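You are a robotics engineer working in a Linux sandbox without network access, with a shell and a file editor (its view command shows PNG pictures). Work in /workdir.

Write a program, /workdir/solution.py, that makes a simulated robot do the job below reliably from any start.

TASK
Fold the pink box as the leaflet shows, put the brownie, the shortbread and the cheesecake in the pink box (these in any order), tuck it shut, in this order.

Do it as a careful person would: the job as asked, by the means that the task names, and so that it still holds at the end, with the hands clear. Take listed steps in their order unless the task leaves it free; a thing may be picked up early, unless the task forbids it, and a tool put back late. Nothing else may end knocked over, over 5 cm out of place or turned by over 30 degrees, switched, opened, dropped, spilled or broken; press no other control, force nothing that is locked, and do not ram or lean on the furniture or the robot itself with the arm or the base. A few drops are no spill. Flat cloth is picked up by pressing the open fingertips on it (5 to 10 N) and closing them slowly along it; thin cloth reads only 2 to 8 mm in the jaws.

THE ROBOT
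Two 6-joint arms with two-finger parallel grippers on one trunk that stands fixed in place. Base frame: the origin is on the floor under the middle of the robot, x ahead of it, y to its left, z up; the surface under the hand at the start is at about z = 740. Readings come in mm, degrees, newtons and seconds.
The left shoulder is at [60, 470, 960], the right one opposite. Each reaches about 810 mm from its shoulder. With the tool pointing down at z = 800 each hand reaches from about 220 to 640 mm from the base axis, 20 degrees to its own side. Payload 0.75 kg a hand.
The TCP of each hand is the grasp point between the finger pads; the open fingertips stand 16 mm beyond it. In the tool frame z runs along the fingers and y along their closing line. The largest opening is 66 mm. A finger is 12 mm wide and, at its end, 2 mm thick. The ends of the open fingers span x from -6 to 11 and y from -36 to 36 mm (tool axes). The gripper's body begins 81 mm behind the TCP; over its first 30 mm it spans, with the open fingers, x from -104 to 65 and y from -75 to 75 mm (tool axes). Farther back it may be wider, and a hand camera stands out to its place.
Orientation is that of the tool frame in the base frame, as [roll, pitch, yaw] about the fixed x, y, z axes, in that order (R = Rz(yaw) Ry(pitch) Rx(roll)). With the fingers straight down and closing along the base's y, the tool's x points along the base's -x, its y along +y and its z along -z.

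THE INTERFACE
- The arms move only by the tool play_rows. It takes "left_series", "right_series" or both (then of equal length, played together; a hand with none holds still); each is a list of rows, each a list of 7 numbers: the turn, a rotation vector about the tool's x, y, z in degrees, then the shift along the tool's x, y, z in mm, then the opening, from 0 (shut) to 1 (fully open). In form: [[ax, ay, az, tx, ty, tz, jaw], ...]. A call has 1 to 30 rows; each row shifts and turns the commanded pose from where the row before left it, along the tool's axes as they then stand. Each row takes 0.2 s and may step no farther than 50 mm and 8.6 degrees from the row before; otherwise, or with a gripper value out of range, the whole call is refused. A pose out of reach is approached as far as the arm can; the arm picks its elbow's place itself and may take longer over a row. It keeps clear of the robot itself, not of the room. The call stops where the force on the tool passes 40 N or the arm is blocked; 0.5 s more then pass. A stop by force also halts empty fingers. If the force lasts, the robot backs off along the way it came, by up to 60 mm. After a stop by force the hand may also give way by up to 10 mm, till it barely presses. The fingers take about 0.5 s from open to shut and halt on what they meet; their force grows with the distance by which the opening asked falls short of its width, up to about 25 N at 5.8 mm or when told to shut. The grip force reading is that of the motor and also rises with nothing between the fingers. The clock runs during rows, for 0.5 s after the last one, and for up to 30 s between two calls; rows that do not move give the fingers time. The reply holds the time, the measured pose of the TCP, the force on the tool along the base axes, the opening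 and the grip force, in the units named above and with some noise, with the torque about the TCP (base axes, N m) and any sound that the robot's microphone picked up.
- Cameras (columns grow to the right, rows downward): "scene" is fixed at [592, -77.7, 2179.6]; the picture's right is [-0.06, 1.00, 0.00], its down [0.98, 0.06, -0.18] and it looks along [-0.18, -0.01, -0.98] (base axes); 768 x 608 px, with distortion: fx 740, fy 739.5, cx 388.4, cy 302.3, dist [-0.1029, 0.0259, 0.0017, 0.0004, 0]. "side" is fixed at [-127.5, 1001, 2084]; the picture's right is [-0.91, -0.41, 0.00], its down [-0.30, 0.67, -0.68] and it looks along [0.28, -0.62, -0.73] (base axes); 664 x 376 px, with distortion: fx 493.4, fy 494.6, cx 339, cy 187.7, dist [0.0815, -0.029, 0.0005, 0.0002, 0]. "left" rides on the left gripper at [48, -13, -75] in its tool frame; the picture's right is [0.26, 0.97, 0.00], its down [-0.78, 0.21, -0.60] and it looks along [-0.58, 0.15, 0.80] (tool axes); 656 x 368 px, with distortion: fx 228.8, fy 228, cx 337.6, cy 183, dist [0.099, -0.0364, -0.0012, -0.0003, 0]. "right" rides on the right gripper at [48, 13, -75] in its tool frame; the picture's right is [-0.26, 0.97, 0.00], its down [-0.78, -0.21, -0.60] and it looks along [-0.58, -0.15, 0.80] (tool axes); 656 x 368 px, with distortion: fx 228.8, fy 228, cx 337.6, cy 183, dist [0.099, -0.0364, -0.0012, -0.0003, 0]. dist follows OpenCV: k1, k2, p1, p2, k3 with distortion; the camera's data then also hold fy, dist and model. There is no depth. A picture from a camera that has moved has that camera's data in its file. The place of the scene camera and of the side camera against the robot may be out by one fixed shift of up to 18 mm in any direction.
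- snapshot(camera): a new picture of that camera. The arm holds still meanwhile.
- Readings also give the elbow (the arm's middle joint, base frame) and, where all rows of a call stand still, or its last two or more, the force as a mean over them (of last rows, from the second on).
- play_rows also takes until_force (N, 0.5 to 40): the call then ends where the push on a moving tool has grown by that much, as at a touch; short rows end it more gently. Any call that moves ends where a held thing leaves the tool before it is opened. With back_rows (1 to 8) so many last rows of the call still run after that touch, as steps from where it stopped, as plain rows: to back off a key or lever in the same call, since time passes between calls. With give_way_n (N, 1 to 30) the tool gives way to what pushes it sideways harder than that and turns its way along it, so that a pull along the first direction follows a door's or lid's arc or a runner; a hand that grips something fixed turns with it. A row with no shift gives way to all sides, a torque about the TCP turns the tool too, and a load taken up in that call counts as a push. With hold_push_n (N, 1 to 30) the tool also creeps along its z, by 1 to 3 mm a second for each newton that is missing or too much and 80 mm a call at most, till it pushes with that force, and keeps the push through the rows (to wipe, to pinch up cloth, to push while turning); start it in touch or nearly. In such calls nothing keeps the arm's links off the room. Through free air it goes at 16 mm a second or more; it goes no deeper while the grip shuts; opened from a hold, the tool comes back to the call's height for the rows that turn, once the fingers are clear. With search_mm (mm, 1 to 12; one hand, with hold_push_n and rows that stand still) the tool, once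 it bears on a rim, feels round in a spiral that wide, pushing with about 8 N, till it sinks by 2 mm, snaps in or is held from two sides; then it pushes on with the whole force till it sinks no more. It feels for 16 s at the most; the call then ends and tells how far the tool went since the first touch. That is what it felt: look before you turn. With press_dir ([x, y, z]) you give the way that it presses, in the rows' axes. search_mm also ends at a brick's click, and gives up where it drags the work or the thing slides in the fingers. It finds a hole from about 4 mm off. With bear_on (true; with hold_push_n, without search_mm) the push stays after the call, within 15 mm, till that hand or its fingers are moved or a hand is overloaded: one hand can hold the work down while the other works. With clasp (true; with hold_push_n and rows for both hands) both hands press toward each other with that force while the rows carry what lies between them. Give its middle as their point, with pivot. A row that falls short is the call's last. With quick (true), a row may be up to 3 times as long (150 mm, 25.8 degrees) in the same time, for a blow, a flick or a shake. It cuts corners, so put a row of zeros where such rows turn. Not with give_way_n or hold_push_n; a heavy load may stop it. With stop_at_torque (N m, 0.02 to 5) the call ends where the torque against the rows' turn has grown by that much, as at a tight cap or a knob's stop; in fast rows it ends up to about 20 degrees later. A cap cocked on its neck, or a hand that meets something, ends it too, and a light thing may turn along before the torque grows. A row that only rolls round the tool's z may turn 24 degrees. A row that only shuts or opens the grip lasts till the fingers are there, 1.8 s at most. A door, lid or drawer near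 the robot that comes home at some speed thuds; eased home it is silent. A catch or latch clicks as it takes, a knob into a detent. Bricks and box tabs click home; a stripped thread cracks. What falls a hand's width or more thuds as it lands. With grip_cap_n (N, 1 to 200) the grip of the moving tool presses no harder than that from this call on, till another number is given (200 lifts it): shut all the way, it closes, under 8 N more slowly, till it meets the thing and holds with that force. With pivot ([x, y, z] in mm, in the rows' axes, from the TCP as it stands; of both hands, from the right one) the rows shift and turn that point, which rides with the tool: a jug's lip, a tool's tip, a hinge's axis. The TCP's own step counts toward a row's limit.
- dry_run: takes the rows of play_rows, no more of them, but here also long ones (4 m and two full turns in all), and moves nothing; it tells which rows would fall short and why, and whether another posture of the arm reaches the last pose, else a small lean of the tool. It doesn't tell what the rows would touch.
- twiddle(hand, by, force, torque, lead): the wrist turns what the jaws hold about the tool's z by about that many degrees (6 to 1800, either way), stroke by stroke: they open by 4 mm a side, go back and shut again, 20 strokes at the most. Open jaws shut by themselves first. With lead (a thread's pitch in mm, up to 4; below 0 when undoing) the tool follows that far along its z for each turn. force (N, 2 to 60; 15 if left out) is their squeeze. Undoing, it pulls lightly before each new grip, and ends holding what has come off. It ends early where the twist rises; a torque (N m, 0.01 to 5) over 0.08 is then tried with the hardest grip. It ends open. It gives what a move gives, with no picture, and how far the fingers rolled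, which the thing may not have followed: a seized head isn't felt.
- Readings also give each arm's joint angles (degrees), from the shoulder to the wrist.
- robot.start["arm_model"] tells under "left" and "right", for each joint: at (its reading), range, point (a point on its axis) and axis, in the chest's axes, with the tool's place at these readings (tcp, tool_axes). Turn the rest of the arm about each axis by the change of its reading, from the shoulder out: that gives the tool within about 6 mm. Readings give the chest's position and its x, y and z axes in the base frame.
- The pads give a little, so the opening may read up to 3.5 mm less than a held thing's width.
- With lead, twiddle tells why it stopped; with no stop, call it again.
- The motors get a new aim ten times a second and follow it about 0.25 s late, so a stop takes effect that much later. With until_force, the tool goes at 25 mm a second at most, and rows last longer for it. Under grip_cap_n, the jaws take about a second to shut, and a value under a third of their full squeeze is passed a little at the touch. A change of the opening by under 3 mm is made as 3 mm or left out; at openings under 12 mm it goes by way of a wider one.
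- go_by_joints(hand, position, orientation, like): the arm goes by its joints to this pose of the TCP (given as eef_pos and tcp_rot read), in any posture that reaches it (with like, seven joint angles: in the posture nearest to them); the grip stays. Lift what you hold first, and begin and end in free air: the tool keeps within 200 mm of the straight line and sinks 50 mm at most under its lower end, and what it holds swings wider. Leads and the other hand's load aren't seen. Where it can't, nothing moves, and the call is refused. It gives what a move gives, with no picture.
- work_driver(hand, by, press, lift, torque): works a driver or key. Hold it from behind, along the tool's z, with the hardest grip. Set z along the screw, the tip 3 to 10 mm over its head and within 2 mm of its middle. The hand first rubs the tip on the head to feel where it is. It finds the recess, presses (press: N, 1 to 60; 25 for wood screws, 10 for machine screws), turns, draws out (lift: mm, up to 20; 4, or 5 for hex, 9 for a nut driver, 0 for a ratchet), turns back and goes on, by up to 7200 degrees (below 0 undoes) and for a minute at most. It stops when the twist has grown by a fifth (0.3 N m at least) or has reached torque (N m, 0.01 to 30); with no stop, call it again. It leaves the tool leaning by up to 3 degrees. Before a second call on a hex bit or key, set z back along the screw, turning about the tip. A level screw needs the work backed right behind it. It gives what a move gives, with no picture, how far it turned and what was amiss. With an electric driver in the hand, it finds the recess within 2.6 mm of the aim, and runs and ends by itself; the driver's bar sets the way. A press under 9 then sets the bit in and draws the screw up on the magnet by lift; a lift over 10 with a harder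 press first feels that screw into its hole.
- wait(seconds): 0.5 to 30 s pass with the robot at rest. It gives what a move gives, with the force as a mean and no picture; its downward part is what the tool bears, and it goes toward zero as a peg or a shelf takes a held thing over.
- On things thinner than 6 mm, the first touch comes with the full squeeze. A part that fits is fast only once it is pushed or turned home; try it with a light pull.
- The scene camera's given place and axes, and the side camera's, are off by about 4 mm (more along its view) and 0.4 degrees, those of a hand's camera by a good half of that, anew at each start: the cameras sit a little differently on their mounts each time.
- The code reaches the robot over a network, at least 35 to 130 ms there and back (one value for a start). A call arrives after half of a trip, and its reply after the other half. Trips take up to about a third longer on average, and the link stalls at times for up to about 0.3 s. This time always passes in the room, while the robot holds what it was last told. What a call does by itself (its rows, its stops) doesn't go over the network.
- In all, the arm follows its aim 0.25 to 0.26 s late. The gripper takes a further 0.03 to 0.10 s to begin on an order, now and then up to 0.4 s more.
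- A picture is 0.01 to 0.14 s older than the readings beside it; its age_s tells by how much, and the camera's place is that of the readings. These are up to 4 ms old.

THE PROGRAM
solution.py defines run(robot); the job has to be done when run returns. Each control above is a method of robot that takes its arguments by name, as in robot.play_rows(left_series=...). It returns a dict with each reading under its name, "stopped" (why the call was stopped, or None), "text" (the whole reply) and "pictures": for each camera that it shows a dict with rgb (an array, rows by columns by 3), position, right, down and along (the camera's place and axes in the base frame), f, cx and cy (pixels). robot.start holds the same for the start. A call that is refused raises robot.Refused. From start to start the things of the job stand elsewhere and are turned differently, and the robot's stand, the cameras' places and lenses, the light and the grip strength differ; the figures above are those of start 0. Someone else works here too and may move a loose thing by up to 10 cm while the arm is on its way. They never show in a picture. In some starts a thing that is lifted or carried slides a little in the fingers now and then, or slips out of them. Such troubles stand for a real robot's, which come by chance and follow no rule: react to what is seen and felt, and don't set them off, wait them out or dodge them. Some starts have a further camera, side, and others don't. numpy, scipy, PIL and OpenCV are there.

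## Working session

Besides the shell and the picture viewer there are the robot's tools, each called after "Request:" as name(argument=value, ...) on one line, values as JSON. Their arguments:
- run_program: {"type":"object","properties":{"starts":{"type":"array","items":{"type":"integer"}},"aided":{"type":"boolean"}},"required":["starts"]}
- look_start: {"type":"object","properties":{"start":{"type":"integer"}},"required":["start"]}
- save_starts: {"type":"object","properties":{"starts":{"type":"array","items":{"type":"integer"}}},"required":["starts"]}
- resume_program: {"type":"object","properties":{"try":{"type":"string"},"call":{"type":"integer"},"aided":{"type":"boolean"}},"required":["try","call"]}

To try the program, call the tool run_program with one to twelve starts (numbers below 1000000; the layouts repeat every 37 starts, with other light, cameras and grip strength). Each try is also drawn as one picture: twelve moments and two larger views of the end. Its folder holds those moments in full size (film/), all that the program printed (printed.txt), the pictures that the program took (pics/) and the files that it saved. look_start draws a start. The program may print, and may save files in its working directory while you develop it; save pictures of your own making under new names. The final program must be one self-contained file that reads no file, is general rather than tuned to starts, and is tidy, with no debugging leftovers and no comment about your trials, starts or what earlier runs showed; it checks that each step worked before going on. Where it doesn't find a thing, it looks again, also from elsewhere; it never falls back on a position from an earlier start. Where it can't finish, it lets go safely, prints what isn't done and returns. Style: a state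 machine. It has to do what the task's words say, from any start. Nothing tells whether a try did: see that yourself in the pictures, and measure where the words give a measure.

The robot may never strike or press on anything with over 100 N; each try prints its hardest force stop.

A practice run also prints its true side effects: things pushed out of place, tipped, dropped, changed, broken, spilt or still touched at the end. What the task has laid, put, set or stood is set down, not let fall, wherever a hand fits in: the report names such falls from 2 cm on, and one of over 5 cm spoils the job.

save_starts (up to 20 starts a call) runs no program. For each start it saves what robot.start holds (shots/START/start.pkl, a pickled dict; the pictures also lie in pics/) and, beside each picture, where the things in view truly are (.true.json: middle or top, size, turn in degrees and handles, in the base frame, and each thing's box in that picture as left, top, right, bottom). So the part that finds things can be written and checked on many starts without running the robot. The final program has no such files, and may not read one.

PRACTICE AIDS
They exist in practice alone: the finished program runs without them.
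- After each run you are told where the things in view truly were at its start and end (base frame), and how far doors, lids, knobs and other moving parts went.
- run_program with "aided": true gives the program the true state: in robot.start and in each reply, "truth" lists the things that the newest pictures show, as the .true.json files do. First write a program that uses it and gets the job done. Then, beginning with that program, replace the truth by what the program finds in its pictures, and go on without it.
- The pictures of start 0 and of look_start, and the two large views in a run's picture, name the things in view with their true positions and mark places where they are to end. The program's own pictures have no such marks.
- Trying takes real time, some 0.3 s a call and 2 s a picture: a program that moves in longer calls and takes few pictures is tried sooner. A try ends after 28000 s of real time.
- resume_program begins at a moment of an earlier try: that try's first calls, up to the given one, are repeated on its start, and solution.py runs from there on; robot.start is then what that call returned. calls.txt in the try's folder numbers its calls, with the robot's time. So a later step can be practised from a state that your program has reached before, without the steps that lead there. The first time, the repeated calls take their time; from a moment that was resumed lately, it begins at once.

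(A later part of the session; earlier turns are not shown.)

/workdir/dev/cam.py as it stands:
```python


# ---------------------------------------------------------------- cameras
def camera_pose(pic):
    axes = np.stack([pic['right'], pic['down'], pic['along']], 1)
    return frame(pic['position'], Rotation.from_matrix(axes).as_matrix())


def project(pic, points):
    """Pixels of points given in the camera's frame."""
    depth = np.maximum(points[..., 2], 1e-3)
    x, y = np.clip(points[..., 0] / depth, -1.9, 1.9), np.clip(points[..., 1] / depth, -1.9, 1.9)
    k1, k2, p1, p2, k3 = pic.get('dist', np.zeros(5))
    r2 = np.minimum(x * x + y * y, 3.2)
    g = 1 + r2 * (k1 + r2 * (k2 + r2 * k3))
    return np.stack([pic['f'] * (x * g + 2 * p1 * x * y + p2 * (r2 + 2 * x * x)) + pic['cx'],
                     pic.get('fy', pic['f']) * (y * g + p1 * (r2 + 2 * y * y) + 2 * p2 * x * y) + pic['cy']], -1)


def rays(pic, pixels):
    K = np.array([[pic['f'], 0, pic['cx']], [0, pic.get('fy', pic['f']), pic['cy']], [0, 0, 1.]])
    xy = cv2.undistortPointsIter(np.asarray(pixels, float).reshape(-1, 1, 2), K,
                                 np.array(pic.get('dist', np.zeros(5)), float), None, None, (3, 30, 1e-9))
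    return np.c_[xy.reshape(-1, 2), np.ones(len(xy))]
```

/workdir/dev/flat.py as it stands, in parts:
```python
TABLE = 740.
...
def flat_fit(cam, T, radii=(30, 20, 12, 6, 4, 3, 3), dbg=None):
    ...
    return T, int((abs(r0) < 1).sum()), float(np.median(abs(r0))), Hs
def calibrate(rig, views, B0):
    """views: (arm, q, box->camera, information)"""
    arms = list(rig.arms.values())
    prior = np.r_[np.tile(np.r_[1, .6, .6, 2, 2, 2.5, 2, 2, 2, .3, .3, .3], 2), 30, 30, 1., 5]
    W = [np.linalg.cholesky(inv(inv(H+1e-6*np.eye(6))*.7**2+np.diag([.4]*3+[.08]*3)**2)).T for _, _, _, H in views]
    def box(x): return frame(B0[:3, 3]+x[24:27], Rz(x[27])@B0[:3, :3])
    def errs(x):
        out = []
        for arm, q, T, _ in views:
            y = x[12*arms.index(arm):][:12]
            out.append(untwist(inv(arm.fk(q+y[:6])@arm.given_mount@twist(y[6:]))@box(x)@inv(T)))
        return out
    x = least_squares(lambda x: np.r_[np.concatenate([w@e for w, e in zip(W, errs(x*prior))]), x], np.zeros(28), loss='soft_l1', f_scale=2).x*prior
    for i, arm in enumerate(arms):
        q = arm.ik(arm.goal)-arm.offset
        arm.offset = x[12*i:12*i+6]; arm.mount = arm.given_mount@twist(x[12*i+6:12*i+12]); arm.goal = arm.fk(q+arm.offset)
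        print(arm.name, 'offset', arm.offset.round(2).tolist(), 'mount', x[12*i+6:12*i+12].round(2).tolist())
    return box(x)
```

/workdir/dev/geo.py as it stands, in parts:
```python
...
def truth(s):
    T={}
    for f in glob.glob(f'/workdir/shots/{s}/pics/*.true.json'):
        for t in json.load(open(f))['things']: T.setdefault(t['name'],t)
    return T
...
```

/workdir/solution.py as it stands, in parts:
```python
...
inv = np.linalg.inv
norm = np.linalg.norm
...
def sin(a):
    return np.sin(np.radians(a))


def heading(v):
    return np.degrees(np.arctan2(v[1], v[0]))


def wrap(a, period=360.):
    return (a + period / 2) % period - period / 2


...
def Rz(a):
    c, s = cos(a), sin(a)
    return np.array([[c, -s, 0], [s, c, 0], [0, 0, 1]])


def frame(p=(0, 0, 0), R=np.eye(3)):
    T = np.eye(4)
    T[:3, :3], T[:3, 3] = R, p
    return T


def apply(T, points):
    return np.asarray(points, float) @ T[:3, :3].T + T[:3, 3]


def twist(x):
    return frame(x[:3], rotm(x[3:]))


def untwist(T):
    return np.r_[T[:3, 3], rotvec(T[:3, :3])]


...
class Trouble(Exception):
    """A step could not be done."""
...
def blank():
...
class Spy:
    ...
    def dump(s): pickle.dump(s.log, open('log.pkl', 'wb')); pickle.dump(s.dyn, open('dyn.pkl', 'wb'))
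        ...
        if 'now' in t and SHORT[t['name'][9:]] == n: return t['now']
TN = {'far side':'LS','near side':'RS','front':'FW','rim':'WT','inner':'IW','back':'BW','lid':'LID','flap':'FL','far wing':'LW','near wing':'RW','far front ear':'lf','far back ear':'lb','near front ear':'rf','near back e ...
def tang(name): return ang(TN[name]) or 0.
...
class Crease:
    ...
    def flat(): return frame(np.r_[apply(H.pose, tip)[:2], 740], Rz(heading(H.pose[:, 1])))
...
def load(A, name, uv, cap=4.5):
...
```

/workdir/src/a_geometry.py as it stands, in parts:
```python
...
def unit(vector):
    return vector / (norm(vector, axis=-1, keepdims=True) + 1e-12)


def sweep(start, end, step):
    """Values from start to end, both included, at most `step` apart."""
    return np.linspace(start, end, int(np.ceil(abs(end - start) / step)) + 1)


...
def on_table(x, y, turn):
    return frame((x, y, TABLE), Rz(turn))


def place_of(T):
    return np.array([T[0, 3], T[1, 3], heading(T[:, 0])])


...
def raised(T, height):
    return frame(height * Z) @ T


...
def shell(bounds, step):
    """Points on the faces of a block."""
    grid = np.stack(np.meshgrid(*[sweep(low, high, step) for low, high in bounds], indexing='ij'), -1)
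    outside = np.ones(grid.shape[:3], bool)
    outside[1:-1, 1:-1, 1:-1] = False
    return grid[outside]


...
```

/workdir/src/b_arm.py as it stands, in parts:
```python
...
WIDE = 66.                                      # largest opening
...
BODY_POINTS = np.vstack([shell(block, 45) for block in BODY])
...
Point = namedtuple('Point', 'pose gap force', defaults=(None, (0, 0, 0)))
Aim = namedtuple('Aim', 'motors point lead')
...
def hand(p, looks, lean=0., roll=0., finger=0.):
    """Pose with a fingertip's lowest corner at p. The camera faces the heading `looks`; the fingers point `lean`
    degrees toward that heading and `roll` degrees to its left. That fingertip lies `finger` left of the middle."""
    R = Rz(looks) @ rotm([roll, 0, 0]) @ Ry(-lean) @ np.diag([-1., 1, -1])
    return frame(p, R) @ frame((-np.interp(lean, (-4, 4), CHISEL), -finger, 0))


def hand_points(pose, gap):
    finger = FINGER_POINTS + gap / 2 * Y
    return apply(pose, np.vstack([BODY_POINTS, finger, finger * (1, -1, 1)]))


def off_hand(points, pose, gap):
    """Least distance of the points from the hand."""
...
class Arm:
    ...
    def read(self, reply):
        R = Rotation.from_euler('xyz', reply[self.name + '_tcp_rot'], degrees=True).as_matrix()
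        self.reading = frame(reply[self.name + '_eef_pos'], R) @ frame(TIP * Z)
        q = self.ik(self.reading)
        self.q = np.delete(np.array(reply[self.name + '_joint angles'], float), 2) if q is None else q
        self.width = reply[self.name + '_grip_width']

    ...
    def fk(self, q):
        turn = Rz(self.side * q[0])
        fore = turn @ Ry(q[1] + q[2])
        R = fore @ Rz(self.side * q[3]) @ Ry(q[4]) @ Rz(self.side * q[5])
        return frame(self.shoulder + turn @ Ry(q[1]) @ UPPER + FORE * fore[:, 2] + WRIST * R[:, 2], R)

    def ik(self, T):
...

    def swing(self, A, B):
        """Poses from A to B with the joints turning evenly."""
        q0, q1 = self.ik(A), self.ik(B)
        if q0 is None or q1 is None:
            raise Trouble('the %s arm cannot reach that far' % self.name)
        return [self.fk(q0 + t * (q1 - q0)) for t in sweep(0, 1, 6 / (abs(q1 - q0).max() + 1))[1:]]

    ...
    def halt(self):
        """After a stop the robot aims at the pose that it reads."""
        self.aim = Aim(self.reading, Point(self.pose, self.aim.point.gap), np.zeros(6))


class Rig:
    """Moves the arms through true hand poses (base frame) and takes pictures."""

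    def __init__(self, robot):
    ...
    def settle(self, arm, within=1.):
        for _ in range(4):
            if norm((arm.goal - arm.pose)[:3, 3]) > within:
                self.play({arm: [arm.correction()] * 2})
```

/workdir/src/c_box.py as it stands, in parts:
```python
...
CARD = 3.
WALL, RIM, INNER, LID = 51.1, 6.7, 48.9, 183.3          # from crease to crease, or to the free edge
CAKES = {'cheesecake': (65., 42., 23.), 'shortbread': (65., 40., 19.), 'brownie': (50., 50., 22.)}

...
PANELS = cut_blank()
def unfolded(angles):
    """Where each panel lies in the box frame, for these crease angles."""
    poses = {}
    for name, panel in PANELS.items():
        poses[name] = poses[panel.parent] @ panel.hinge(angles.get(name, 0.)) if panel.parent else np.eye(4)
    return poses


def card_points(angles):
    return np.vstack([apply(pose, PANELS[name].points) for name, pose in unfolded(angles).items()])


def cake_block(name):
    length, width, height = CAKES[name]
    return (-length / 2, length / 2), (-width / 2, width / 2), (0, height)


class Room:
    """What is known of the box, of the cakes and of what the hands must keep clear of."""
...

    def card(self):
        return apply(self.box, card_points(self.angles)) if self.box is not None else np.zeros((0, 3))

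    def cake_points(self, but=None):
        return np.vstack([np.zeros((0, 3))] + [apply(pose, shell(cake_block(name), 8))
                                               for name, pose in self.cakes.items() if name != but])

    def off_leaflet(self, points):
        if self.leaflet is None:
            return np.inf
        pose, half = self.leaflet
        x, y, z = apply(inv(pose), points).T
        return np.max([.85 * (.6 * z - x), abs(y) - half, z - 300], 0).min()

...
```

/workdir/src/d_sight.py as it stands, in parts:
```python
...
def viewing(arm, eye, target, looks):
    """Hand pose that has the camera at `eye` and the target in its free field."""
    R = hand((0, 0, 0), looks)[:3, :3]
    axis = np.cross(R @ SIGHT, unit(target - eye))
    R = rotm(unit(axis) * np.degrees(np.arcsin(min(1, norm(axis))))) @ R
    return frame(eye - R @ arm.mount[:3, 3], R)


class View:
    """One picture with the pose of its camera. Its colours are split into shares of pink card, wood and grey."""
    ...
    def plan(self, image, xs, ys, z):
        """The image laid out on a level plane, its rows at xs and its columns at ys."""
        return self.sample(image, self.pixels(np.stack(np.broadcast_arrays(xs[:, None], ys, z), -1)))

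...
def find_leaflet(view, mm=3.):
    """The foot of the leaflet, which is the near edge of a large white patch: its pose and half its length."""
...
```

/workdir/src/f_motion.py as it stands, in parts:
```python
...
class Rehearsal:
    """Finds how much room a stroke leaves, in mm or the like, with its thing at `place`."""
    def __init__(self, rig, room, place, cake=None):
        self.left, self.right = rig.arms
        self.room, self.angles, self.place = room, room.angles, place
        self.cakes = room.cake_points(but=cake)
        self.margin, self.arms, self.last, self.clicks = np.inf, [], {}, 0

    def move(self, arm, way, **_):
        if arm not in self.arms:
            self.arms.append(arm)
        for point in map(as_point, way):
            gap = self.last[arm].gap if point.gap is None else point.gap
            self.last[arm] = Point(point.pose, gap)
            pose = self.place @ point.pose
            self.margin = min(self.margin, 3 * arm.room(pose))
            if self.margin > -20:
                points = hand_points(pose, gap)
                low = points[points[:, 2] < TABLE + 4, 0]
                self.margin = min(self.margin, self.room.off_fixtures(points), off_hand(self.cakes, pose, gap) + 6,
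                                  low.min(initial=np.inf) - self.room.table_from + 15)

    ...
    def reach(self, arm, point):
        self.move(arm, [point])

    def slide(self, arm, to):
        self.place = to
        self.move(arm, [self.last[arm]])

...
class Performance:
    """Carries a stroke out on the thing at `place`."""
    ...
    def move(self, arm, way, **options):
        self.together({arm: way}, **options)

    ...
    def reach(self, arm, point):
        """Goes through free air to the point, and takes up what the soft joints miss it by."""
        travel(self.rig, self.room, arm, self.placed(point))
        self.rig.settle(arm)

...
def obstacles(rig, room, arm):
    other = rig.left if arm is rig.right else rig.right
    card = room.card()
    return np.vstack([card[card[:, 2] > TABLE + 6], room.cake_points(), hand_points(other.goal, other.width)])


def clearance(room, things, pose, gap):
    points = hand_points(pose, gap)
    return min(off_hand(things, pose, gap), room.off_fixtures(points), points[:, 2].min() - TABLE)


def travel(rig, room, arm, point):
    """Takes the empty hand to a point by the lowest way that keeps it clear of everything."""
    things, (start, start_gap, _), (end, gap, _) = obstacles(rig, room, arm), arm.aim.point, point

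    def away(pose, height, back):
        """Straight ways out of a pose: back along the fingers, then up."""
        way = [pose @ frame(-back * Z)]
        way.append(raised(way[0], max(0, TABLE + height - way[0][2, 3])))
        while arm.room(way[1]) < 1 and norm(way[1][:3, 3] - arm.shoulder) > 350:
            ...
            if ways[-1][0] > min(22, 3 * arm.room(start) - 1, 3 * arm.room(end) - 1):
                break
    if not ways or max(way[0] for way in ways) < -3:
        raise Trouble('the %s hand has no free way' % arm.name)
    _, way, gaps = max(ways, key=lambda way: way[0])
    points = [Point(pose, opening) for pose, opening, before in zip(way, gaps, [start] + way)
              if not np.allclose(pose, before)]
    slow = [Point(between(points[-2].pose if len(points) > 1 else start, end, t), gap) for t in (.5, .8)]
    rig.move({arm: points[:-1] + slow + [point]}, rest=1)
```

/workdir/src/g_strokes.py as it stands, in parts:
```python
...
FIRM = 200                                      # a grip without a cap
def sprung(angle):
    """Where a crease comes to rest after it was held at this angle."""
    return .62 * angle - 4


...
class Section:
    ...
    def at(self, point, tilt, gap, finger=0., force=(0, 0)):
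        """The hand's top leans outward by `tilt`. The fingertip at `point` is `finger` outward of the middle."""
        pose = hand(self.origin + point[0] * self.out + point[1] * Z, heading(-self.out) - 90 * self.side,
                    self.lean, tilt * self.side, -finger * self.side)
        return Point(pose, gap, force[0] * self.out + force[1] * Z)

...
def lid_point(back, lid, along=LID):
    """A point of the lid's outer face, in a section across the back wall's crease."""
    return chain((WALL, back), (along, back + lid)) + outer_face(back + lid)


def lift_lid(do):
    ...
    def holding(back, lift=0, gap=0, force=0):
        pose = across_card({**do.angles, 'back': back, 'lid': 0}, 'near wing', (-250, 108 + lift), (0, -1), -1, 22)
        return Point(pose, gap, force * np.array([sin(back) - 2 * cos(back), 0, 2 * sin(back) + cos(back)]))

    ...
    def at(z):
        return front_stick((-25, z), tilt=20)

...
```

```bash
cd /workdir/src
cat >> g_strokes.py <<'E'


def cake_grasps(name):
    """Ways to take a cake, as (awkwardness, hand pose in the cake's frame, opening), the plainest first."""
    length, width, _ = CAKES[name]
    choices = product(range(0, 360, 90 if length == width else 180), (0, 10, -10, 20, -20, 30, -30),
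                      (0, 15, 30, 40, 46, -15, -30, -38), (0, 8, -8, 15, -15), (0, 10, -10, 18, -18))
    ranked = sorted((max(lean, -1.3 * lean) + 2 * abs(skew) + 4 * abs(roll) + 1.5 * abs(along),
                     turn, skew, lean, roll, along) for turn, skew, lean, roll, along in choices)
    own = shell(cake_block(name), 5)
    for awkwardness, turn, skew, lean, roll, along in ranked:
        gap = WIDE if skew or roll else min(WIDE, width + 16)
        tip = Rz(turn) @ (along * X + 10 * sin(lean) * Rz(skew) @ X) + max(4, 1 + gap / 2 * abs(sin(roll))) * Z
        pose = hand(tip, turn + skew, lean, roll)
        if hand_points(pose, gap)[:len(BODY_POINTS), 2].min() > 8 and all(
                off_hand(own, raised(pose, lift), gap) > 3 for lift in (0, 10, 20) if skew or roll):
            yield awkwardness, pose, gap


def move_cake(do, arm, name, grasp, gap, to):
    """Takes a cake in a light grip, carries it low and sets it down at `to`."""
    width, goal = CAKES[name][1], inv(do.place) @ to @ grasp
    squeeze = width - SQUEEZE
    do.reach(arm, Point(raised(grasp, 34), gap))
    do.move(arm, [grasp], step=8, rest=1)
    do.move(arm, [Point(grasp, squeeze)], rest=10, grip=SOFT)
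    held = do.width(arm, width)
    print('   grip', name, held) if isinstance(do, Performance) else None
    try:
        do.convey(arm, grasp, goal)
        do.move(arm, [raised(goal, 8), raised(goal, .5)], step=6, rest=2)
    except Trouble:
        do.convey(arm, inv(do.place) @ arm.goal, grasp)
        do.move(arm, [grasp, Point(grasp, gap), raised(grasp, 60)], step=8)
        raise
    print('   still', name, do.width(arm, width)) if isinstance(do, Performance) else None
    do.move(arm, [Point(raised(goal, .5), width + 8)], rest=3)
    do.move(arm, [raised(goal, 25), raised(goal, 75)], step=14)


SOFT, SQUEEZE = 3, 7
E
python3 - <<'E'
s=open('f_motion.py').read()
s=s.replace("""        self.cakes = room.cake_points(but=cake)
""","""        self.things = np.vstack([room.cake_points(but=cake), room.standing_card()]) if cake else room.cake_points()
""").replace("off_hand(self.cakes, pose, gap)","off_hand(self.things, pose, gap)")
s=s.replace("""    def slide(self, arm, to):
        self.place = to
""","""    def convey(self, arm, start, end):
        self.move(arm, [raised(start, 30), raised(end, 30)])

    def slide(self, arm, to):
        self.place = to
""")
s=s.replace('''    def slide(self, arm, to):
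        """Slides''','''    def convey(self, arm, start, end):
        """Takes a held cake from above `start` to above `end`, no higher than what it passes asks for."""
        start, end = self.place @ start, self.place @ end
        cakes = [pose[:2, 3] for pose in self.room.cakes.values() if not np.allclose(pose, self.place)]
        walls, way = self.room.standing_card()[:, :2], []
        for pose in [start] + arm.swing(start, end, 3):
            over_cake = np.interp(norm(np.reshape(cakes, (-1, 2)) - pose[:2, 3], axis=1).min(initial=999),
                                  (95, 125), (33, 12))
            over_wall = np.interp(norm(walls - pose[:2, 3], axis=1).min(initial=999), (60, 100), (70, 0))
            way.append(raised(pose, min(start[2, 3], end[2, 3]) + max(over_cake, over_wall) - pose[2, 3]))
        self.rig.move({arm: way + [raised(end, 20)]}, step=20, turn=5, rest=1)
        self.rig.settle(arm, within=2)

    def slide(self, arm, to):
        """Slides''')
s=s.replace("""    card = room.card()
    return np.vstack([card[card[:, 2] > TABLE + 6], room.cake_points(),""","""    return np.vstack([room.standing_card(), room.cake_points(),""")
open('f_motion.py','w').write(s)
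s=open('c_box.py').read()
s=s.replace("""    def card(self):
        return apply(self.box, card_points(self.angles)) if self.box is not None else np.zeros((0, 3))
""","""    def standing_card(self):
        points = card_points(self.angles)
        return apply(self.box, points[points[:, 2] > 7]) if self.box is not None else np.zeros((0, 3))
""")
open('c_box.py','w').write(s)
s=open('b_arm.py').read()
s=s.replace("def swing(self, A, B):","def swing(self, A, B, step=6):").replace("sweep(0, 1, 6 / (abs","sweep(0, 1, step / (abs")
open('b_arm.py','w').write(s)
E
cat > h_job.py <<'E'


# ------------------------------------------------------------------------------------------------ the job
# Where the arms work best on each part: the middle of the base (x, y), and where and how the hand meets the crease.
Fold = namedtuple('Fold', 'station along side lean goal top')
FOLDS = {'far side': Fold((375, -210), -55, 1, 12, 79, 140), 'near side': Fold((445, -150), -55, -1, 0, 79, 140),
         'inner': Fold((375, -245), 0, -1, 0, 60, 140), 'far wing': Fold((385, -40), -245, 1, 0, 87, 138),
         'flap': Fold((385, -40), 0, 1, 0, 53, 110), 'near wing': Fold((435, -5), -240, -1, 0, 87, 138)}
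EAR_STATION, LOCK_STATION, LID_STATION, FILL_STATION = (380, -225), (385, -90), (400, -15), (370, 20)
KEEP_CLEAR = 190                                # cakes must lie beyond this y while the box is folded
SHELF = {'cheesecake': (33, -39), 'shortbread': (33, 39), 'brownie': (-30, 8)}         # their places in the box
ENOUGH, AMPLE = 5, 16                           # margins of a rehearsal


class Job:
    """The state machine. A state's method returns True when its step is seen to be done; otherwise it has made one
    stroke toward that and is entered again."""

    def __init__(self, robot):
        self.rig, self.room = Rig(robot), Room()
        self.left, self.right = self.rig.arms
        self.eyes = Eyes(self.rig, self.room)
        self.visits, self.strokes = Counter(), Counter()
        ears = ['far back ear', 'near back ear', 'near front ear', 'far front ear']
        self.states = {
            'survey the table': self.eyes.survey,
            'calibrate the arms': self.eyes.calibrate,
            'set the cakes aside': self.set_cakes_aside,
            **{'raise the ' + name: partial(self.raise_panel, name) for name in ('far side', 'near side')},
            **{'turn in the ' + name: partial(self.turn_in, name) for name in ears},
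            'raise the inner wall': partial(self.raise_panel, 'inner'),
            'lock the front wall': self.lock,
            **{'raise the ' + name: partial(self.raise_panel, name) for name in ('far wing', 'flap', 'near wing')},
            **{'square the ' + name: partial(self.square, name) for name in ears[1::-1]},
            'raise the back wall': self.raise_back,
            **{'put in the ' + name: partial(self.put_in, name) for name in CAKES},
            'tuck the box shut': self.shut}
        self.state = next(iter(self.states))

    def run(self):
        names = list(self.states)
        while self.state and self.visits[self.state] < 16:
            self.visits[self.state] += 1
            try:
                if self.states[self.state]():
                    print('Done:', self.state)
                    self.state = dict(zip(names, names[1:])).get(self.state)
            except (Trouble, self.rig.robot.Refused) as trouble:
                print('Trouble (%s): %s' % (self.state, trouble))
                self.recover()
        self.recover(park=True)
        if self.state:
            print('Not done:', ', '.join(names[names.index(self.state):]))

    def recover(self, park=False):
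        """Each hand lets go and draws back into free air."""
        for arm in self.rig.arms:
            try:
                if clearance(self.room, obstacles(self.rig, self.room, arm), arm.pose, arm.width) < 30:
                    gap, back = min(WIDE, arm.width + 22) if arm.width > .8 else 0, arm.pose @ frame(-45 * Z)
                    self.rig.move({arm: [Point(arm.pose, gap)]}, step=8, rest=3, grip=FIRM)
                    self.rig.move({arm: [back, raised(back, 25)]}, step=10, rest=2)
                    arm.resume()
                if park:
                    self.eyes.park(arm)
            except (Trouble, self.rig.robot.Refused) as trouble:
                print('Trouble in drawing back: %s' % trouble)

    # -------------------------------------------------------------------------------------------- choosing strokes
    def rehearse(self, stroke, place, cake=None):
        rehearsal = Rehearsal(self.rig, self.room, place, cake)
        stroke(rehearsal)
        return rehearsal

    def choose(self, strokes, place):
        """The first of these strokes that has ample room with the box at `place`, or else the one with most."""
        own = 4 + self.room.off_leaflet(apply(place, card_points(self.room.angles)))
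        best = (-np.inf, None)
        for stroke in strokes:
            best = max(best, (self.rehearse(stroke, place).margin, stroke), key=lambda choice: choice[0])
            if best[0] >= AMPLE:
                break
        return min(best[0], own), best[1]

    def perform(self, stroke, place, cake=None):
        first = self.rehearse(stroke, place, cake).arms[0]
        self.eyes.park(self.left if first is self.right else self.right)
        stroke(Performance(self.rig, self.room, place))

    def stationed(self, strokes, station):
        """The stroke to make if the box stands well for it; otherwise the box is moved and None is returned."""
        margin, stroke = self.choose(strokes, self.room.box)
        astray = place_of(self.room.box) - (*station, 90)
        if margin >= ENOUGH and norm(astray[:2]) < 35 and abs(wrap(astray[2])) < 6:
            return stroke
        best = (-np.inf, None)
        for shift in sorted(product(range(-60, 61, 12), repeat=2), key=norm):
            place = on_table(*np.add(station, shift), 90)
            if AMPLE - norm(shift) / 8 > best[0]:
                best = max(best, (min(AMPLE, self.choose(strokes, place)[0]) - norm(shift) / 8, place),
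                           key=lambda choice: choice[0])
        astray = place_of(inv(best[1]) @ self.room.box)
        if abs(astray[2]) < 6 and norm(astray[:2]) < (25 if margin >= ENOUGH else 7) and margin > -3:
            return stroke
        self.move_box(best[1])
        return None

    def move_box(self, to):
        angles, ways = self.room.angles, []
        if angles['front'] > 80:
            ways += [partial(carry, name='front', along=0, side=-1, lean=lean, to=to) for lean in (10, 25)]
        for name, side in (('near side', -1), ('far side', 1)):
            if angles[name] > 60:
                ways += [partial(carry, name=name, along=along, side=side, lean=lean, to=to) for lean in (0, 12, 25)
                         for along in ((-40, -65, 0) if angles['back'] < 15 else (30,))]
        if angles['back'] < 15:
            ways = ways[2:] + ways[:2] if angles['front'] > 80 else ways
            ways += [partial(drag, spot=spot, looks=looks, lean=lean, to=to)
                     for lean, looks in ((0, -90), (20, -30), (35, -45)) for spot in ((-50, -15), (-50, 25))]
        margin, stroke = self.choose(ways, self.room.box)
        if margin < -3:
            raise Trouble('the box cannot be moved')
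        self.perform(stroke, self.room.box)

    def work(self, strokes, station, expect):
        """Makes one of the strokes, or first moves the box. `expect` holds the angles that it should leave."""
        stroke = self.stationed(strokes, station)
        if stroke:
            self.strokes[self.state] += 1
            self.eyes.touched = dict(expect)
            self.perform(stroke, self.room.box)
            self.room.angles.update(expect)

    def reached(self, angle, goal, usual):
        """A crease that stays short of its goal after the usual number of strokes is let off a little."""
        return angle >= goal - 2 * max(0, self.strokes[self.state] + 1 - usual)

    # -------------------------------------------------------------------------------------------- folding
    def raise_panel(self, name):
        fold = FOLDS[name]
        self.eyes.look(self.right, name, fold.along)
        angle = self.room.angles[name] + (self.room.angles['rim'] if name == 'inner' else 0)
        if angle > 45 and self.reached(angle, fold.goal, 4):
            return True
        where = dict(name=name, along=fold.along, side=fold.side)
        if angle < 10:
            strokes, expect = partial(prise, **where), {name: 22}
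        elif 'wing' in name and angle > 55:
            strokes, expect = partial(flatten, **where), {name: 90}
        else:
            strokes = partial(scoop, top=fold.top, **where)
            expect = {'inner': 60, 'rim': 14} if name == 'inner' else {name: sprung(fold.top) - 2}
        self.work([partial(strokes, lean=fold.lean + more) for more in (0, 8)], fold.station, expect)

    @staticmethod
    def ear_strokes(name, top):
        return [partial(turn_ear, name=name, flip=flip, slant=slant, top=top)
                for slant in (0, 8, -8, 16, -16) for flip in (1, -1)]

    def turn_in(self, name):
        self.eyes.look(self.right, name)
        if self.reached(self.room.angles[name], 72, 2):
            return True
        self.work(self.ear_strokes(name, 143), EAR_STATION, {name: 80})

    def square(self, name):
        """The back wall closes over the back ears only if they stand square."""
        self.eyes.look(self.right, name)
        if self.reached(self.room.angles[name], 86.5, 2):
            return True
        self.work([partial(steadied, stroke=stroke, along=-45 if 'near' in name else 25)
                   for stroke in self.ear_strokes(name, 154)], LID_STATION, {name: 90})

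    def lock(self):
        self.eyes.look(self.left if self.room.box[1, 3] > LOCK_STATION[1] - 50 else self.right, 'front')
        angles = self.room.angles
        if angles['front'] > 84 and angles['rim'] + angles['inner'] > 168:
            return True
        self.work([lock_front], LOCK_STATION, {'front': 90, 'rim': 80, 'inner': 99, 'near side': 88, 'far side': 88,
                                               'near front ear': 90, 'far front ear': 90})

    def raise_back(self):
        self.eyes.look(self.right, 'lid')
        back, lid = self.room.angles['back'], self.room.angles['lid']
        if back + lid > 24:
            return True
        if lid_point(back, lid)[1] < 11:
            stroke, expect = lift_lid, {'back': 8, 'lid': -2}
        else:
            stroke, expect = raise_back, {'back': 35, 'lid': -1}
        self.work([partial(steadied, stroke=stroke, along=0)], LID_STATION, expect)

    # -------------------------------------------------------------------------------------------- the cakes
    def cake_strokes(self, name, arm, places, most=np.inf):
        """Yields (awkwardness, stroke) for each way to take a cake to the first of `places(grasp)` that has room."""
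        cake = self.room.cakes[name]
        for awkwardness, grasp, gap in cake_grasps(name):
            if awkwardness > most:
                return
            stroke = partial(move_cake, arm=arm, name=name, grasp=grasp, gap=gap)
            if arm.room(cake @ grasp) > 1 and self.rehearse(partial(stroke, to=cake), cake, name).margin > 4:
                for to in places:
                    if self.rehearse(partial(stroke, to=to), cake, name).margin > 4:
                        yield awkwardness, partial(stroke, to=to)
                        break

    def handy(self, name):
        return any(self.cake_strokes(name, self.left, [self.room.cakes[name]], most=15))

    def set_aside(self, name):
        """The stroke that takes a cake to free table near the left arm, and its awkwardness."""
        cake, others = self.room.cakes[name], np.vstack([self.room.cake_points(but=name), self.eyes.blank_points()])
        for arm, ys in ((self.left, range(KEEP_CLEAR + 20, 400, 20)), (self.right, range(-60, 60, 20))):
            spots = [np.array([x, y, TABLE]) for x, y in product(range(340, 560, 20), ys)]
            spots = [spot for spot in spots if norm((others - spot)[:, :2], axis=1).min() > 72]
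            near = cake[:3, 3] if arm is self.left else self.left.shoulder
            spots.sort(key=lambda spot: norm(spot - near) + 1500 * self.eyes.cluttered(spot))
            places = [frame(spot, Rz(heading(spot - arm.shoulder) - heading(cake[:3, 3] - arm.shoulder)) @ cake[:3, :3])
                      for spot in spots[:25]]
            for awkwardness, stroke in self.cake_strokes(name, arm, places):
                return awkwardness + 200 * (arm is self.right), stroke
        return np.inf, None

    def make_cake_stroke(self, name, stroke):
        if stroke is None:
            raise Trouble('the %s cannot be taken' % name)
        self.perform(stroke, self.room.cakes[name], name)
        self.room.cakes[name] = stroke.keywords['to']

    def set_cakes_aside(self):
        todo = [name for name, cake in self.room.cakes.items() if cake[1, 3] < KEEP_CLEAR or not self.handy(name)]
        if not todo:
            return True
        name = min(todo, key=lambda name: self.set_aside(name)[0])
        self.eyes.look_at_cake(name)
        self.make_cake_stroke(name, self.set_aside(name)[1])
        self.eyes.look_at_cake(name, close=False)

    def inside(self, name):
        return abs(apply(inv(self.room.box) @ self.room.cakes[name], shell(cake_block(name), 100))[:, :2]).max() < 82

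    def put_in(self, name):
        self.eyes.look(self.left, 'base')
        if not self.stationed([partial(brace_front)], FILL_STATION):
            return False
        self.eyes.look_at_cake(name, close=not self.inside(name))
        if self.inside(name):
            return True
        places = [self.room.box @ frame((*SHELF[name], CARD), Rz(turn))
                  for turn in (range(0, 360, 90) if name == 'brownie' else (90, 270))]
        stroke = next(self.cake_strokes(name, self.left, places, most=30), None) or self.set_aside(name)
        self.make_cake_stroke(name, stroke[1])

    # -------------------------------------------------------------------------------------------- closing
    def shut(self):
        self.eyes.look(self.left, 'flap')
        angles = self.room.angles
        down = angles['back'] + angles['lid']
        if down > 177 or (down > 172 and self.strokes[self.state] > 3):
            return True
        if down > 166:
            self.work([press_lid], FILL_STATION, {'back': 89, 'lid': 91, 'flap': 87})
        elif down > 80:
            self.work([tuck], np.add(FILL_STATION, (0, 25)), {'back': 87, 'lid': 86, 'flap': 90})
        else:
            self.work([bend_lid], FILL_STATION, {'back': 53, 'lid': 47})


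def run(robot):
    Job(robot).run()
E
cat > e_eyes.py <<'E'


class Eyes:
    """Looks at the things from good viewpoints and keeps the room up to date."""

    def __init__(self, rig, room):
        self.rig, self.room = rig, room
        self.scene_error = np.eye(4)
        self.table = None                       # the scene camera's view of the table, without the arms
        self.touched = {}                       # the creases that the last stroke was to change

    def park(self, arm):
        pose = hand((280, -480 * arm.side, 1000), 0)
        if not np.allclose(arm.goal, pose):
            travel(self.rig, self.room, arm, Point(pose, WIDE))

    def overview(self):
        for arm in self.rig.arms:
            self.park(arm)
        self.table = self.rig.view()
        self.table.pose = self.scene_error @ self.table.pose
        return self.table

    def view_from(self, arm, eye, target, headings):
        """Takes a picture from as near to `eye` as the hand may go, its camera facing one of these headings."""
        things, outward = obstacles(self.rig, self.room, arm), heading(target - arm.shoulder)
        headings = sorted(headings, key=lambda looks: abs(wrap(looks - outward)))
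        inward = unit((arm.shoulder - eye) * (1, 1, 0))
        for back, up in sorted(product(range(0, 300, 20), (0, 40, 80, -40)), key=norm):
            for looks in headings:
                pose = viewing(arm, eye + back * inward + up * Z, target, looks)
                if arm.room(pose) > 4 and clearance(self.room, things, pose, WIDE) > 30:
                    return self.view_at(arm, pose)
        raise Trouble('the %s hand has no view there' % arm.name)

    def view_at(self, arm, pose):
        self.park(self.rig.left if arm is self.rig.right else self.rig.right)
        travel(self.rig, self.room, arm, Point(pose, WIDE), rest=2)
        return self.rig.view(arm)

    def blank_points(self):
        return apply(self.room.box, card_points(self.room.angles))

    def cluttered(self, spot):
        """The share of the table round a spot that does not show bare wood."""
        around = np.arange(-45, 46, 5.)
        bare = np.float32((self.table.wood > .4) & (self.table.wood > 2 * self.table.pink))
        return 1 - self.table.plan(bare, spot[0] + around, spot[1] + around, TABLE).mean()

    def find_box(self, view):
        box = find_box(view, self.room.angles, np.array([400., -150]), (300, 400), np.arange(0, 360, 4.), 6.)
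        if box is not None:
            x, y, turn = place_of(box)
            box = find_box(view, self.room.angles, np.array([x, y]), (12, 12), turn + np.arange(-4, 5), 2.)
        if box is None:
            raise Trouble('the box is not in sight')
        return box

    def find_cake(self, name):
        """Searches the table for a cake, from above and then with the left hand's camera."""
        cake = find_cake(self.table, name, np.array([470., 100]), (260, 380), mm=3.)
        for x, y in product((360, 520), (60, 200, 340)):
            if cake is None:
                spot = np.array([x, y, TABLE])
                view = self.view_from(self.rig.left, spot + 330 * Z, spot, (0, -90, 90))
                cake = find_cake(view, name, spot[:2], (160, 160), mm=2.)
        if cake is None:
            raise Trouble('the %s is not in sight' % name)
        return cake

    def survey(self):
        view = self.overview()
        self.room.box, self.room.leaflet = self.find_box(view), find_leaflet(view)
        self.room.cakes = {name: self.find_cake(name) for name in CAKES}
        self.room.table_from = np.vstack([self.blank_points(), self.room.cake_points()])[:, 0].min()
        return True

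    def calibrate(self):
        """Finds the arms' joint offsets and the cameras' seats from views of the flat blank."""
        room, sightings = self.room, []
        for arm in self.rig.arms[::-1]:
            outward, things = heading(room.box[:3, 3] - arm.shoulder), obstacles(self.rig, room, arm)
            for looks, lean, roll, ahead, height in ((-70, -3, -9, -30, 130), (0, -30, 0, -30, 150),
                                                     (70, -3, 9, -30, 130), (70, 9, -28, 10, 70), (0, 25, 0, -10, 70),
                                                     (-70, 9, 28, 10, 70), (-20, -9, 30, -60, 80),
                                                     (20, -9, -30, -60, 80)):
                for back in range(0, 400, 10):
                    pose = hand(room.box[:3, 3] + Rz(outward) @ (ahead - back, 0, height), outward + looks, lean, roll)
                    if arm.room(pose) > 4 and clearance(room, things, pose, WIDE) > 35:
                        sightings.append(sight_blank(self.view_at(arm, pose), room.box))
                        break
        sightings = [sighting for sighting in sightings if sighting]
        if any(sum(sighting[0].arm is arm for sighting in sightings) < 4 for arm in self.rig.arms):
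            self.survey()
            raise Trouble('too few views of the blank')
        box = calibrate(self.rig.arms, sightings, room.box)
        self.scene_error = frame((box - self.find_box(self.overview()))[:3, 3]) @ self.scene_error
        self.survey()
        room.box = box
        return True

    def look(self, arm, name, along=0.):
        """Two views of a panel, from either side of its crease, give the box's pose and its creases' angles."""
        room, panel = self.room, PANELS[name]
        if 'ear' in name:
            spot, out = np.array([93 * panel.out[0], 60 * PANELS[panel.parent].out[1], 30]), X
        elif name == 'base':
            spot, out = np.array([30, 0, 30]), X
        else:
            on_crease = panel.pivot + along * abs(panel.out[[1, 0, 2]])
            spot, out = apply(unfolded(room.angles)[name], on_crease + .4 * panel.width * panel.out), panel.out
        target, out = apply(room.box, spot), room.box[:3, :3] @ out
        eyes = sorted((target + 250 * Z + aside * out for aside in (-95, 95)),
                      key=lambda eye: norm(eye - arm.pose[:3, 3]))
        self.observe([self.view_from(arm, eye, target, heading(out) + np.array([0, 180])) for eye in eyes], name)

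    def look_at_cake(self, name, close=True):
        """Finds a cake with a hand's camera; with `close`, again from just above it."""
        room, height = self.room, 270
        for _ in range(5):
            was = room.cakes[name]
            arm = min(self.rig.arms, key=lambda arm: norm(was[:3, 3] - arm.shoulder) + 90 * (arm is self.rig.right))
            target = was[:3, 3] + 20 * Z
            view = self.view_from(arm, target + height * Z, target, heading(target - arm.shoulder) + np.array([0, 180]))
            boxed = abs(apply(inv(room.box), target)[:2]).max() < 90
            cake = find_cake(view, name, target[:2], (120, 120), TABLE + CARD * boxed, 2.)
            if cake is None:
                self.overview()
                room.cakes[name], height = self.find_cake(name), 270
                continue
            room.cakes[name] = cake
            if norm((cake - was)[:2, 3]) < 20:
                fine = find_cake(view, name, cake[:2, 3], (6, 6), cake[2, 3])
                room.cakes[name] = cake if fine is None else fine
                if not close or height < 200:
                    return
                height = 165
        raise Trouble('the %s is not in sight' % name)
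E
cat > d_tfit.py <<'E'


def calibrate(arms, sightings, box):
    """Sets the arms' joint offsets and camera seats so that their sightings of the blank agree; gives its pose."""
    spread = np.r_[np.tile([1, .6, .6, 2, 2, 2.5, 2, 2, 2, .3, .3, .3], 2), 30, 30, 1, 5]
    weights = [np.linalg.cholesky(inv(.5 * covariance + np.diag([.4] * 3 + [.08] * 3) ** 2)).T
               for _, _, covariance in sightings]

    def moved(x):
        return frame(box[:3, 3] + x[24:27], Rz(x[27]) @ box[:3, :3])

    def misfit(scaled):
        x, misses = scaled * spread, []
        for (view, seen, _), weight in zip(sightings, weights):
            own = x[12 * arms.index(view.arm):][:12]
            camera = view.arm.fk(view.q + own[:6]) @ view.arm.given_mount @ twist(own[6:])
            misses.append(weight @ untwist(inv(camera) @ moved(x) @ inv(seen)))
        return np.concatenate(misses + [scaled])

    x = least_squares(misfit, np.zeros(28), loss='soft_l1', f_scale=2).x * spread
    for arm, own in zip(arms, x[:24].reshape(2, 12)):
        motors = arm.ik(arm.goal) - arm.offset
        arm.offset, arm.mount = own[:6], arm.given_mount @ twist(own[6:])
        arm.aim = arm.aim._replace(point=arm.aim.point._replace(pose=arm.fk(motors + arm.offset)))
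    return on_table(*place_of(moved(x)))
E
python3 - <<'E'
s=open('f_motion.py').read()
s=s.replace("def travel(rig, room, arm, point):","def travel(rig, room, arm, point, rest=1):").replace("slow + [point]}, rest=1)","slow + [point]}, rest=rest)")
open('f_motion.py','w').write(s)
s=open('b_arm.py').read()
s=s.replace('''        self.aim = Aim(self.reading, Point(self.pose, self.aim.point.gap), np.zeros(6))
''','''        self.aim = Aim(self.reading, Point(self.pose, self.aim.point.gap), np.zeros(6))

    def resume(self):
        """At rest in free air, the readings tell what the robot aims at."""
        self.aim = Aim(self.fk(self.q + self.bias + self.aim.lead), Point(self.pose, self.aim.point.gap), self.aim.lead)
''')
open('b_arm.py','w').write(s)
E
cat > /workdir/dev/hooks.py <<'E'


# ==== development hooks
import pickle, os, time, sys, gzip, traceback
np.set_printoptions(precision=1, suppress=True, linewidth=220)
TN = {'far side': 'left side', 'near side': 'right side', 'front': 'front wall', 'rim': 'wall top', 'inner': 'inner wall', 'back': 'back wall', 'lid': 'lid', 'flap': 'lid flap', 'far wing': 'left lid wing', 'near wing': 'right lid wing', 'far front ear': 'left front ear', 'far back ear': 'left back ear', 'near front ear': 'right front ear', 'near back ear': 'right back ear'}
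SH = dict(zip(TN, 'FS NS FW RIM IW BW LID FL fw nw ffe fbe nfe nbe'.split()))
class Spy:
    def __init__(s, robot):
        s._r = robot; s.start = robot.start; s.Refused = robot.Refused; s.n = 0; s.truth = {}; s.fresh = {}; s.t = 0; s.log = []; s.dyn = []; s.rig = None; s.note(robot.start)
    def note(s, r):
        s.t = r.get('time_s', s.t)
        if r.get('truth'): s.fresh = {t['name']: t for t in r['truth']}; s.truth.update(s.fresh)
    def __getattr__(s, name):
        f = getattr(s._r, name)
        def call(**kw):
            r = f(**kw); s.n += 1; s.note(r)
            extra = [l for l in r['text'].split('\n') if l and not l.startswith(('time_s', 'left_', 'right_', 'chest', 'left joints allow', 'right joints allow', 'taken', 'stops so far')) and 'left the tool' not in l]
            if extra: print('   !!', s.n, [e[:140] for e in extra])
            if name == 'snapshot': s.pic = r['pictures'][kw['camera']]
            elif s.rig: s.dyn.append(dict(n=s.n, t=s.t, truth=dict(s.fresh), arms={a.name: dict(goal=a.goal, force=a.aim.point.force, gap=a.aim.point.gap, motors=a.aim.motors, lead=a.aim.lead, bias=a.bias, offset=a.offset, pos=r[a.name+'_eef_pos'], rot=r[a.name+'_tcp_rot'], F=r[a.name+'_force'], w=r[a.name+'_grip_width'], gf=r[a.name+'_gripper_force']) for a in s.rig.arms}))
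            return r
        return call
def true_state(T, angles):
    A = dict(angles); A.update({n: T['pink box '+t]['now'] for n, t in TN.items() if 'pink box '+t in T})
    b = T['pink box']; x0 = np.array([*b['centre'][:2], b['yaw']-90.])
    if 'pink box back wall' not in T and 'pink box lid' in T and A['back'] > 3:
        p = apply(inv(on_table(*x0)), T['pink box lid']['pivot']); A['back'] = heading([-p[0]-96.6, p[2]-1.5])
    U = unfolded(A); M, P = [np.zeros(3)], [b['centre']]
    for n, t in TN.items():
        if 'pink box '+t in T and 'ear' not in n and 'wing' not in n:
            M.append(apply(U[n], PANELS[n].pivot)); P.append(T['pink box '+t]['pivot'])
    M, P = np.array(M), np.array(P, float)
    x = least_squares(lambda x: np.r_[(apply(on_table(*x), M)-P)[:, :2].ravel(), x[2]-x0[2]], x0).x
    return on_table(*x), A
def show(A): return ' '.join('%s=%.0f' % (SH[n], a) for n, a in A.items() if abs(a) > .9)
def packed(pic): return {**pic, 'rgb': cv2.imencode('.png', pic['rgb'])[1]}
_view = Rig.view
def view(self, arm=None):
    v = _view(self, arm); v.record = dict(n=self.robot.n, pic=packed(self.robot.pic), pose=v.pose, arm=arm and arm.name, q=arm and arm.q); return v
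Rig.view = view
_perform = Job.perform
def perform(self, stroke, place, cake=None):
    f = getattr(stroke, 'func', stroke); k = getattr(stroke, 'keywords', {}); spy = self.rig.robot
    print('  >', spy.n, '%.0fs' % spy.t, f.__name__, *[getattr(getattr(v, 'func', v), '__name__', None) or getattr(v, 'name', None) or (place_of(v).round() if n == 'to' else v) for n, v in k.items() if n != 'grasp'], 'margin %.0f' % self.rehearse(stroke, place, cake).margin)
    _perform(self, stroke, place, cake)
Job.perform = perform
_calibrate = calibrate
def calibrate(arms, sightings, box):
    B = _calibrate(arms, sightings, box); job = JOB[0]; spy = job.rig.robot
    print('  cal', [sum(s[0].arm is a for s in sightings) for a in arms], *[a.offset for a in arms])
    spy.log.append(dict(kind='cal', views=[s[0].record for s in sightings], box0=box, box=B, truth=dict(spy.truth)))
    if spy.truth: job.delta = (B-true_state(spy.truth, job.room.angles)[0])[:3, 3]; print('  delta', job.delta)
    return B
_look_at_cake = Eyes.look_at_cake
def look_at_cake(self, name, close=True):
    _look_at_cake(self, name, close); spy = self.rig.robot
    if name in spy.truth:
        t = spy.truth[name]; e = place_of(self.room.cakes[name])-[*(t['centre'][:2]+JOB[0].delta[:2]), t['yaw']]; e[2] = wrap(e[2], 90 if name == 'brownie' else 180)
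        print('    cake', name, t['centre'], t['tilt'], 'err', e)
Eyes.look_at_cake = look_at_cake
_find_cake = find_cake
def find_cake(view, name, centre, reach, *a, **k):
    c = _find_cake(view, name, centre, reach, *a, **k); spy = JOB[0].rig.robot
    if max(reach) > 50: spy.log.append(dict(kind='cake', views=[view.record], name=name, centre=centre, found=c, truth=dict(spy.truth), delta=JOB[0].delta))
    return c
JOB = []
def save(job, name):
    eyes = {k: v for k, v in job.eyes.__dict__.items() if k not in ('rig', 'room', 'table')}
    pickle.dump(dict(n=job.rig.robot.n, arms=[{**a.__dict__, 'aim': (a.aim.motors, tuple(a.aim.point), a.aim.lead)} for a in job.rig.arms], room=job.room.__dict__, eyes=eyes, table=job.eyes.table and {**job.eyes.table.record, 'pose': job.eyes.table.pose}, state=job.state, visits=job.visits, strokes=job.strokes, delta=job.delta, truth=job.rig.robot.truth), open(name, 'wb'))
def unpacked(record, arms=()):
    v = View({**record['pic'], 'rgb': cv2.imdecode(record['pic']['rgb'], 1)}, next((a for a in arms if a.name == record['arm']), None)); v.pose = record['pose']; v.q = record['q']; v.record = record; return v
def restore(job, path):
    d = pickle.load(open(path, 'rb')); spy = job.rig.robot; spy.n = d['n']; spy.truth = {**d['truth'], **spy.truth}
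    for a, s in zip(job.rig.arms, d['arms']): a.__dict__.update(s); a.aim = Aim(s['aim'][0], Point(*s['aim'][1]), s['aim'][2])
    job.room.__dict__.update(d['room']); job.eyes.__dict__.update(d['eyes']); job.eyes.table = unpacked(d['table']); job.state, job.visits, job.strokes, job.delta = d['state'], d['visits'], d['strokes'], d['delta']
class Halt(BaseException): pass
def run(robot):
    spy = Spy(robot); job = Job(spy); spy.rig = job.rig; JOB[:] = [job]; job.delta = np.zeros(3); t0 = time.time()
    if RESUME: restore(job, '/workdir/runs/'+RESUME)
    def hooked(name, f):
        def state():
            if name == UNTIL or job.visits[name] > VISITS: save(job, 'ck_end.pkl'); print('HALT call', spy.n); raise Halt
            job.visits[name] -= 1
            if job.eyes.table: save(job, 'ck_%d.pkl' % spy.n)
            job.visits[name] += 1
            return f()
        return state
    job.states = {n: hooked(n, f) for n, f in job.states.items()}
    try: globals().get('experiment', Job.run)(job)
    except Halt: pass
    except Exception: traceback.print_exc(file=sys.stdout)
    finally:
        pickle.dump(spy.log, open('log.pkl', 'wb')); pickle.dump(spy.dyn, open('dyn.pkl', 'wb')); print('END', job.state, 'calls', spy.n, 'sim %.0f real %.0f cpu %.0f' % (spy.t, time.time()-t0, time.process_time()))
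def observe(self, views, name):
    spy = self.rig.robot; job = JOB[0]; room = self.room; rec = dict(kind='look', views=[v.record for v in views], name=name, box0=room.box, angles0=dict(room.angles), touched=dict(self.touched), delta=job.delta, state=job.state)
    if spy.truth:
        T = {}
        rec['scene'] = self.rig.view().record; T = {**spy.truth} if 'pink box' not in spy.fresh else {**{k: v for k, v in spy.truth.items() if k not in ('pink box back wall',) or k in spy.fresh}}
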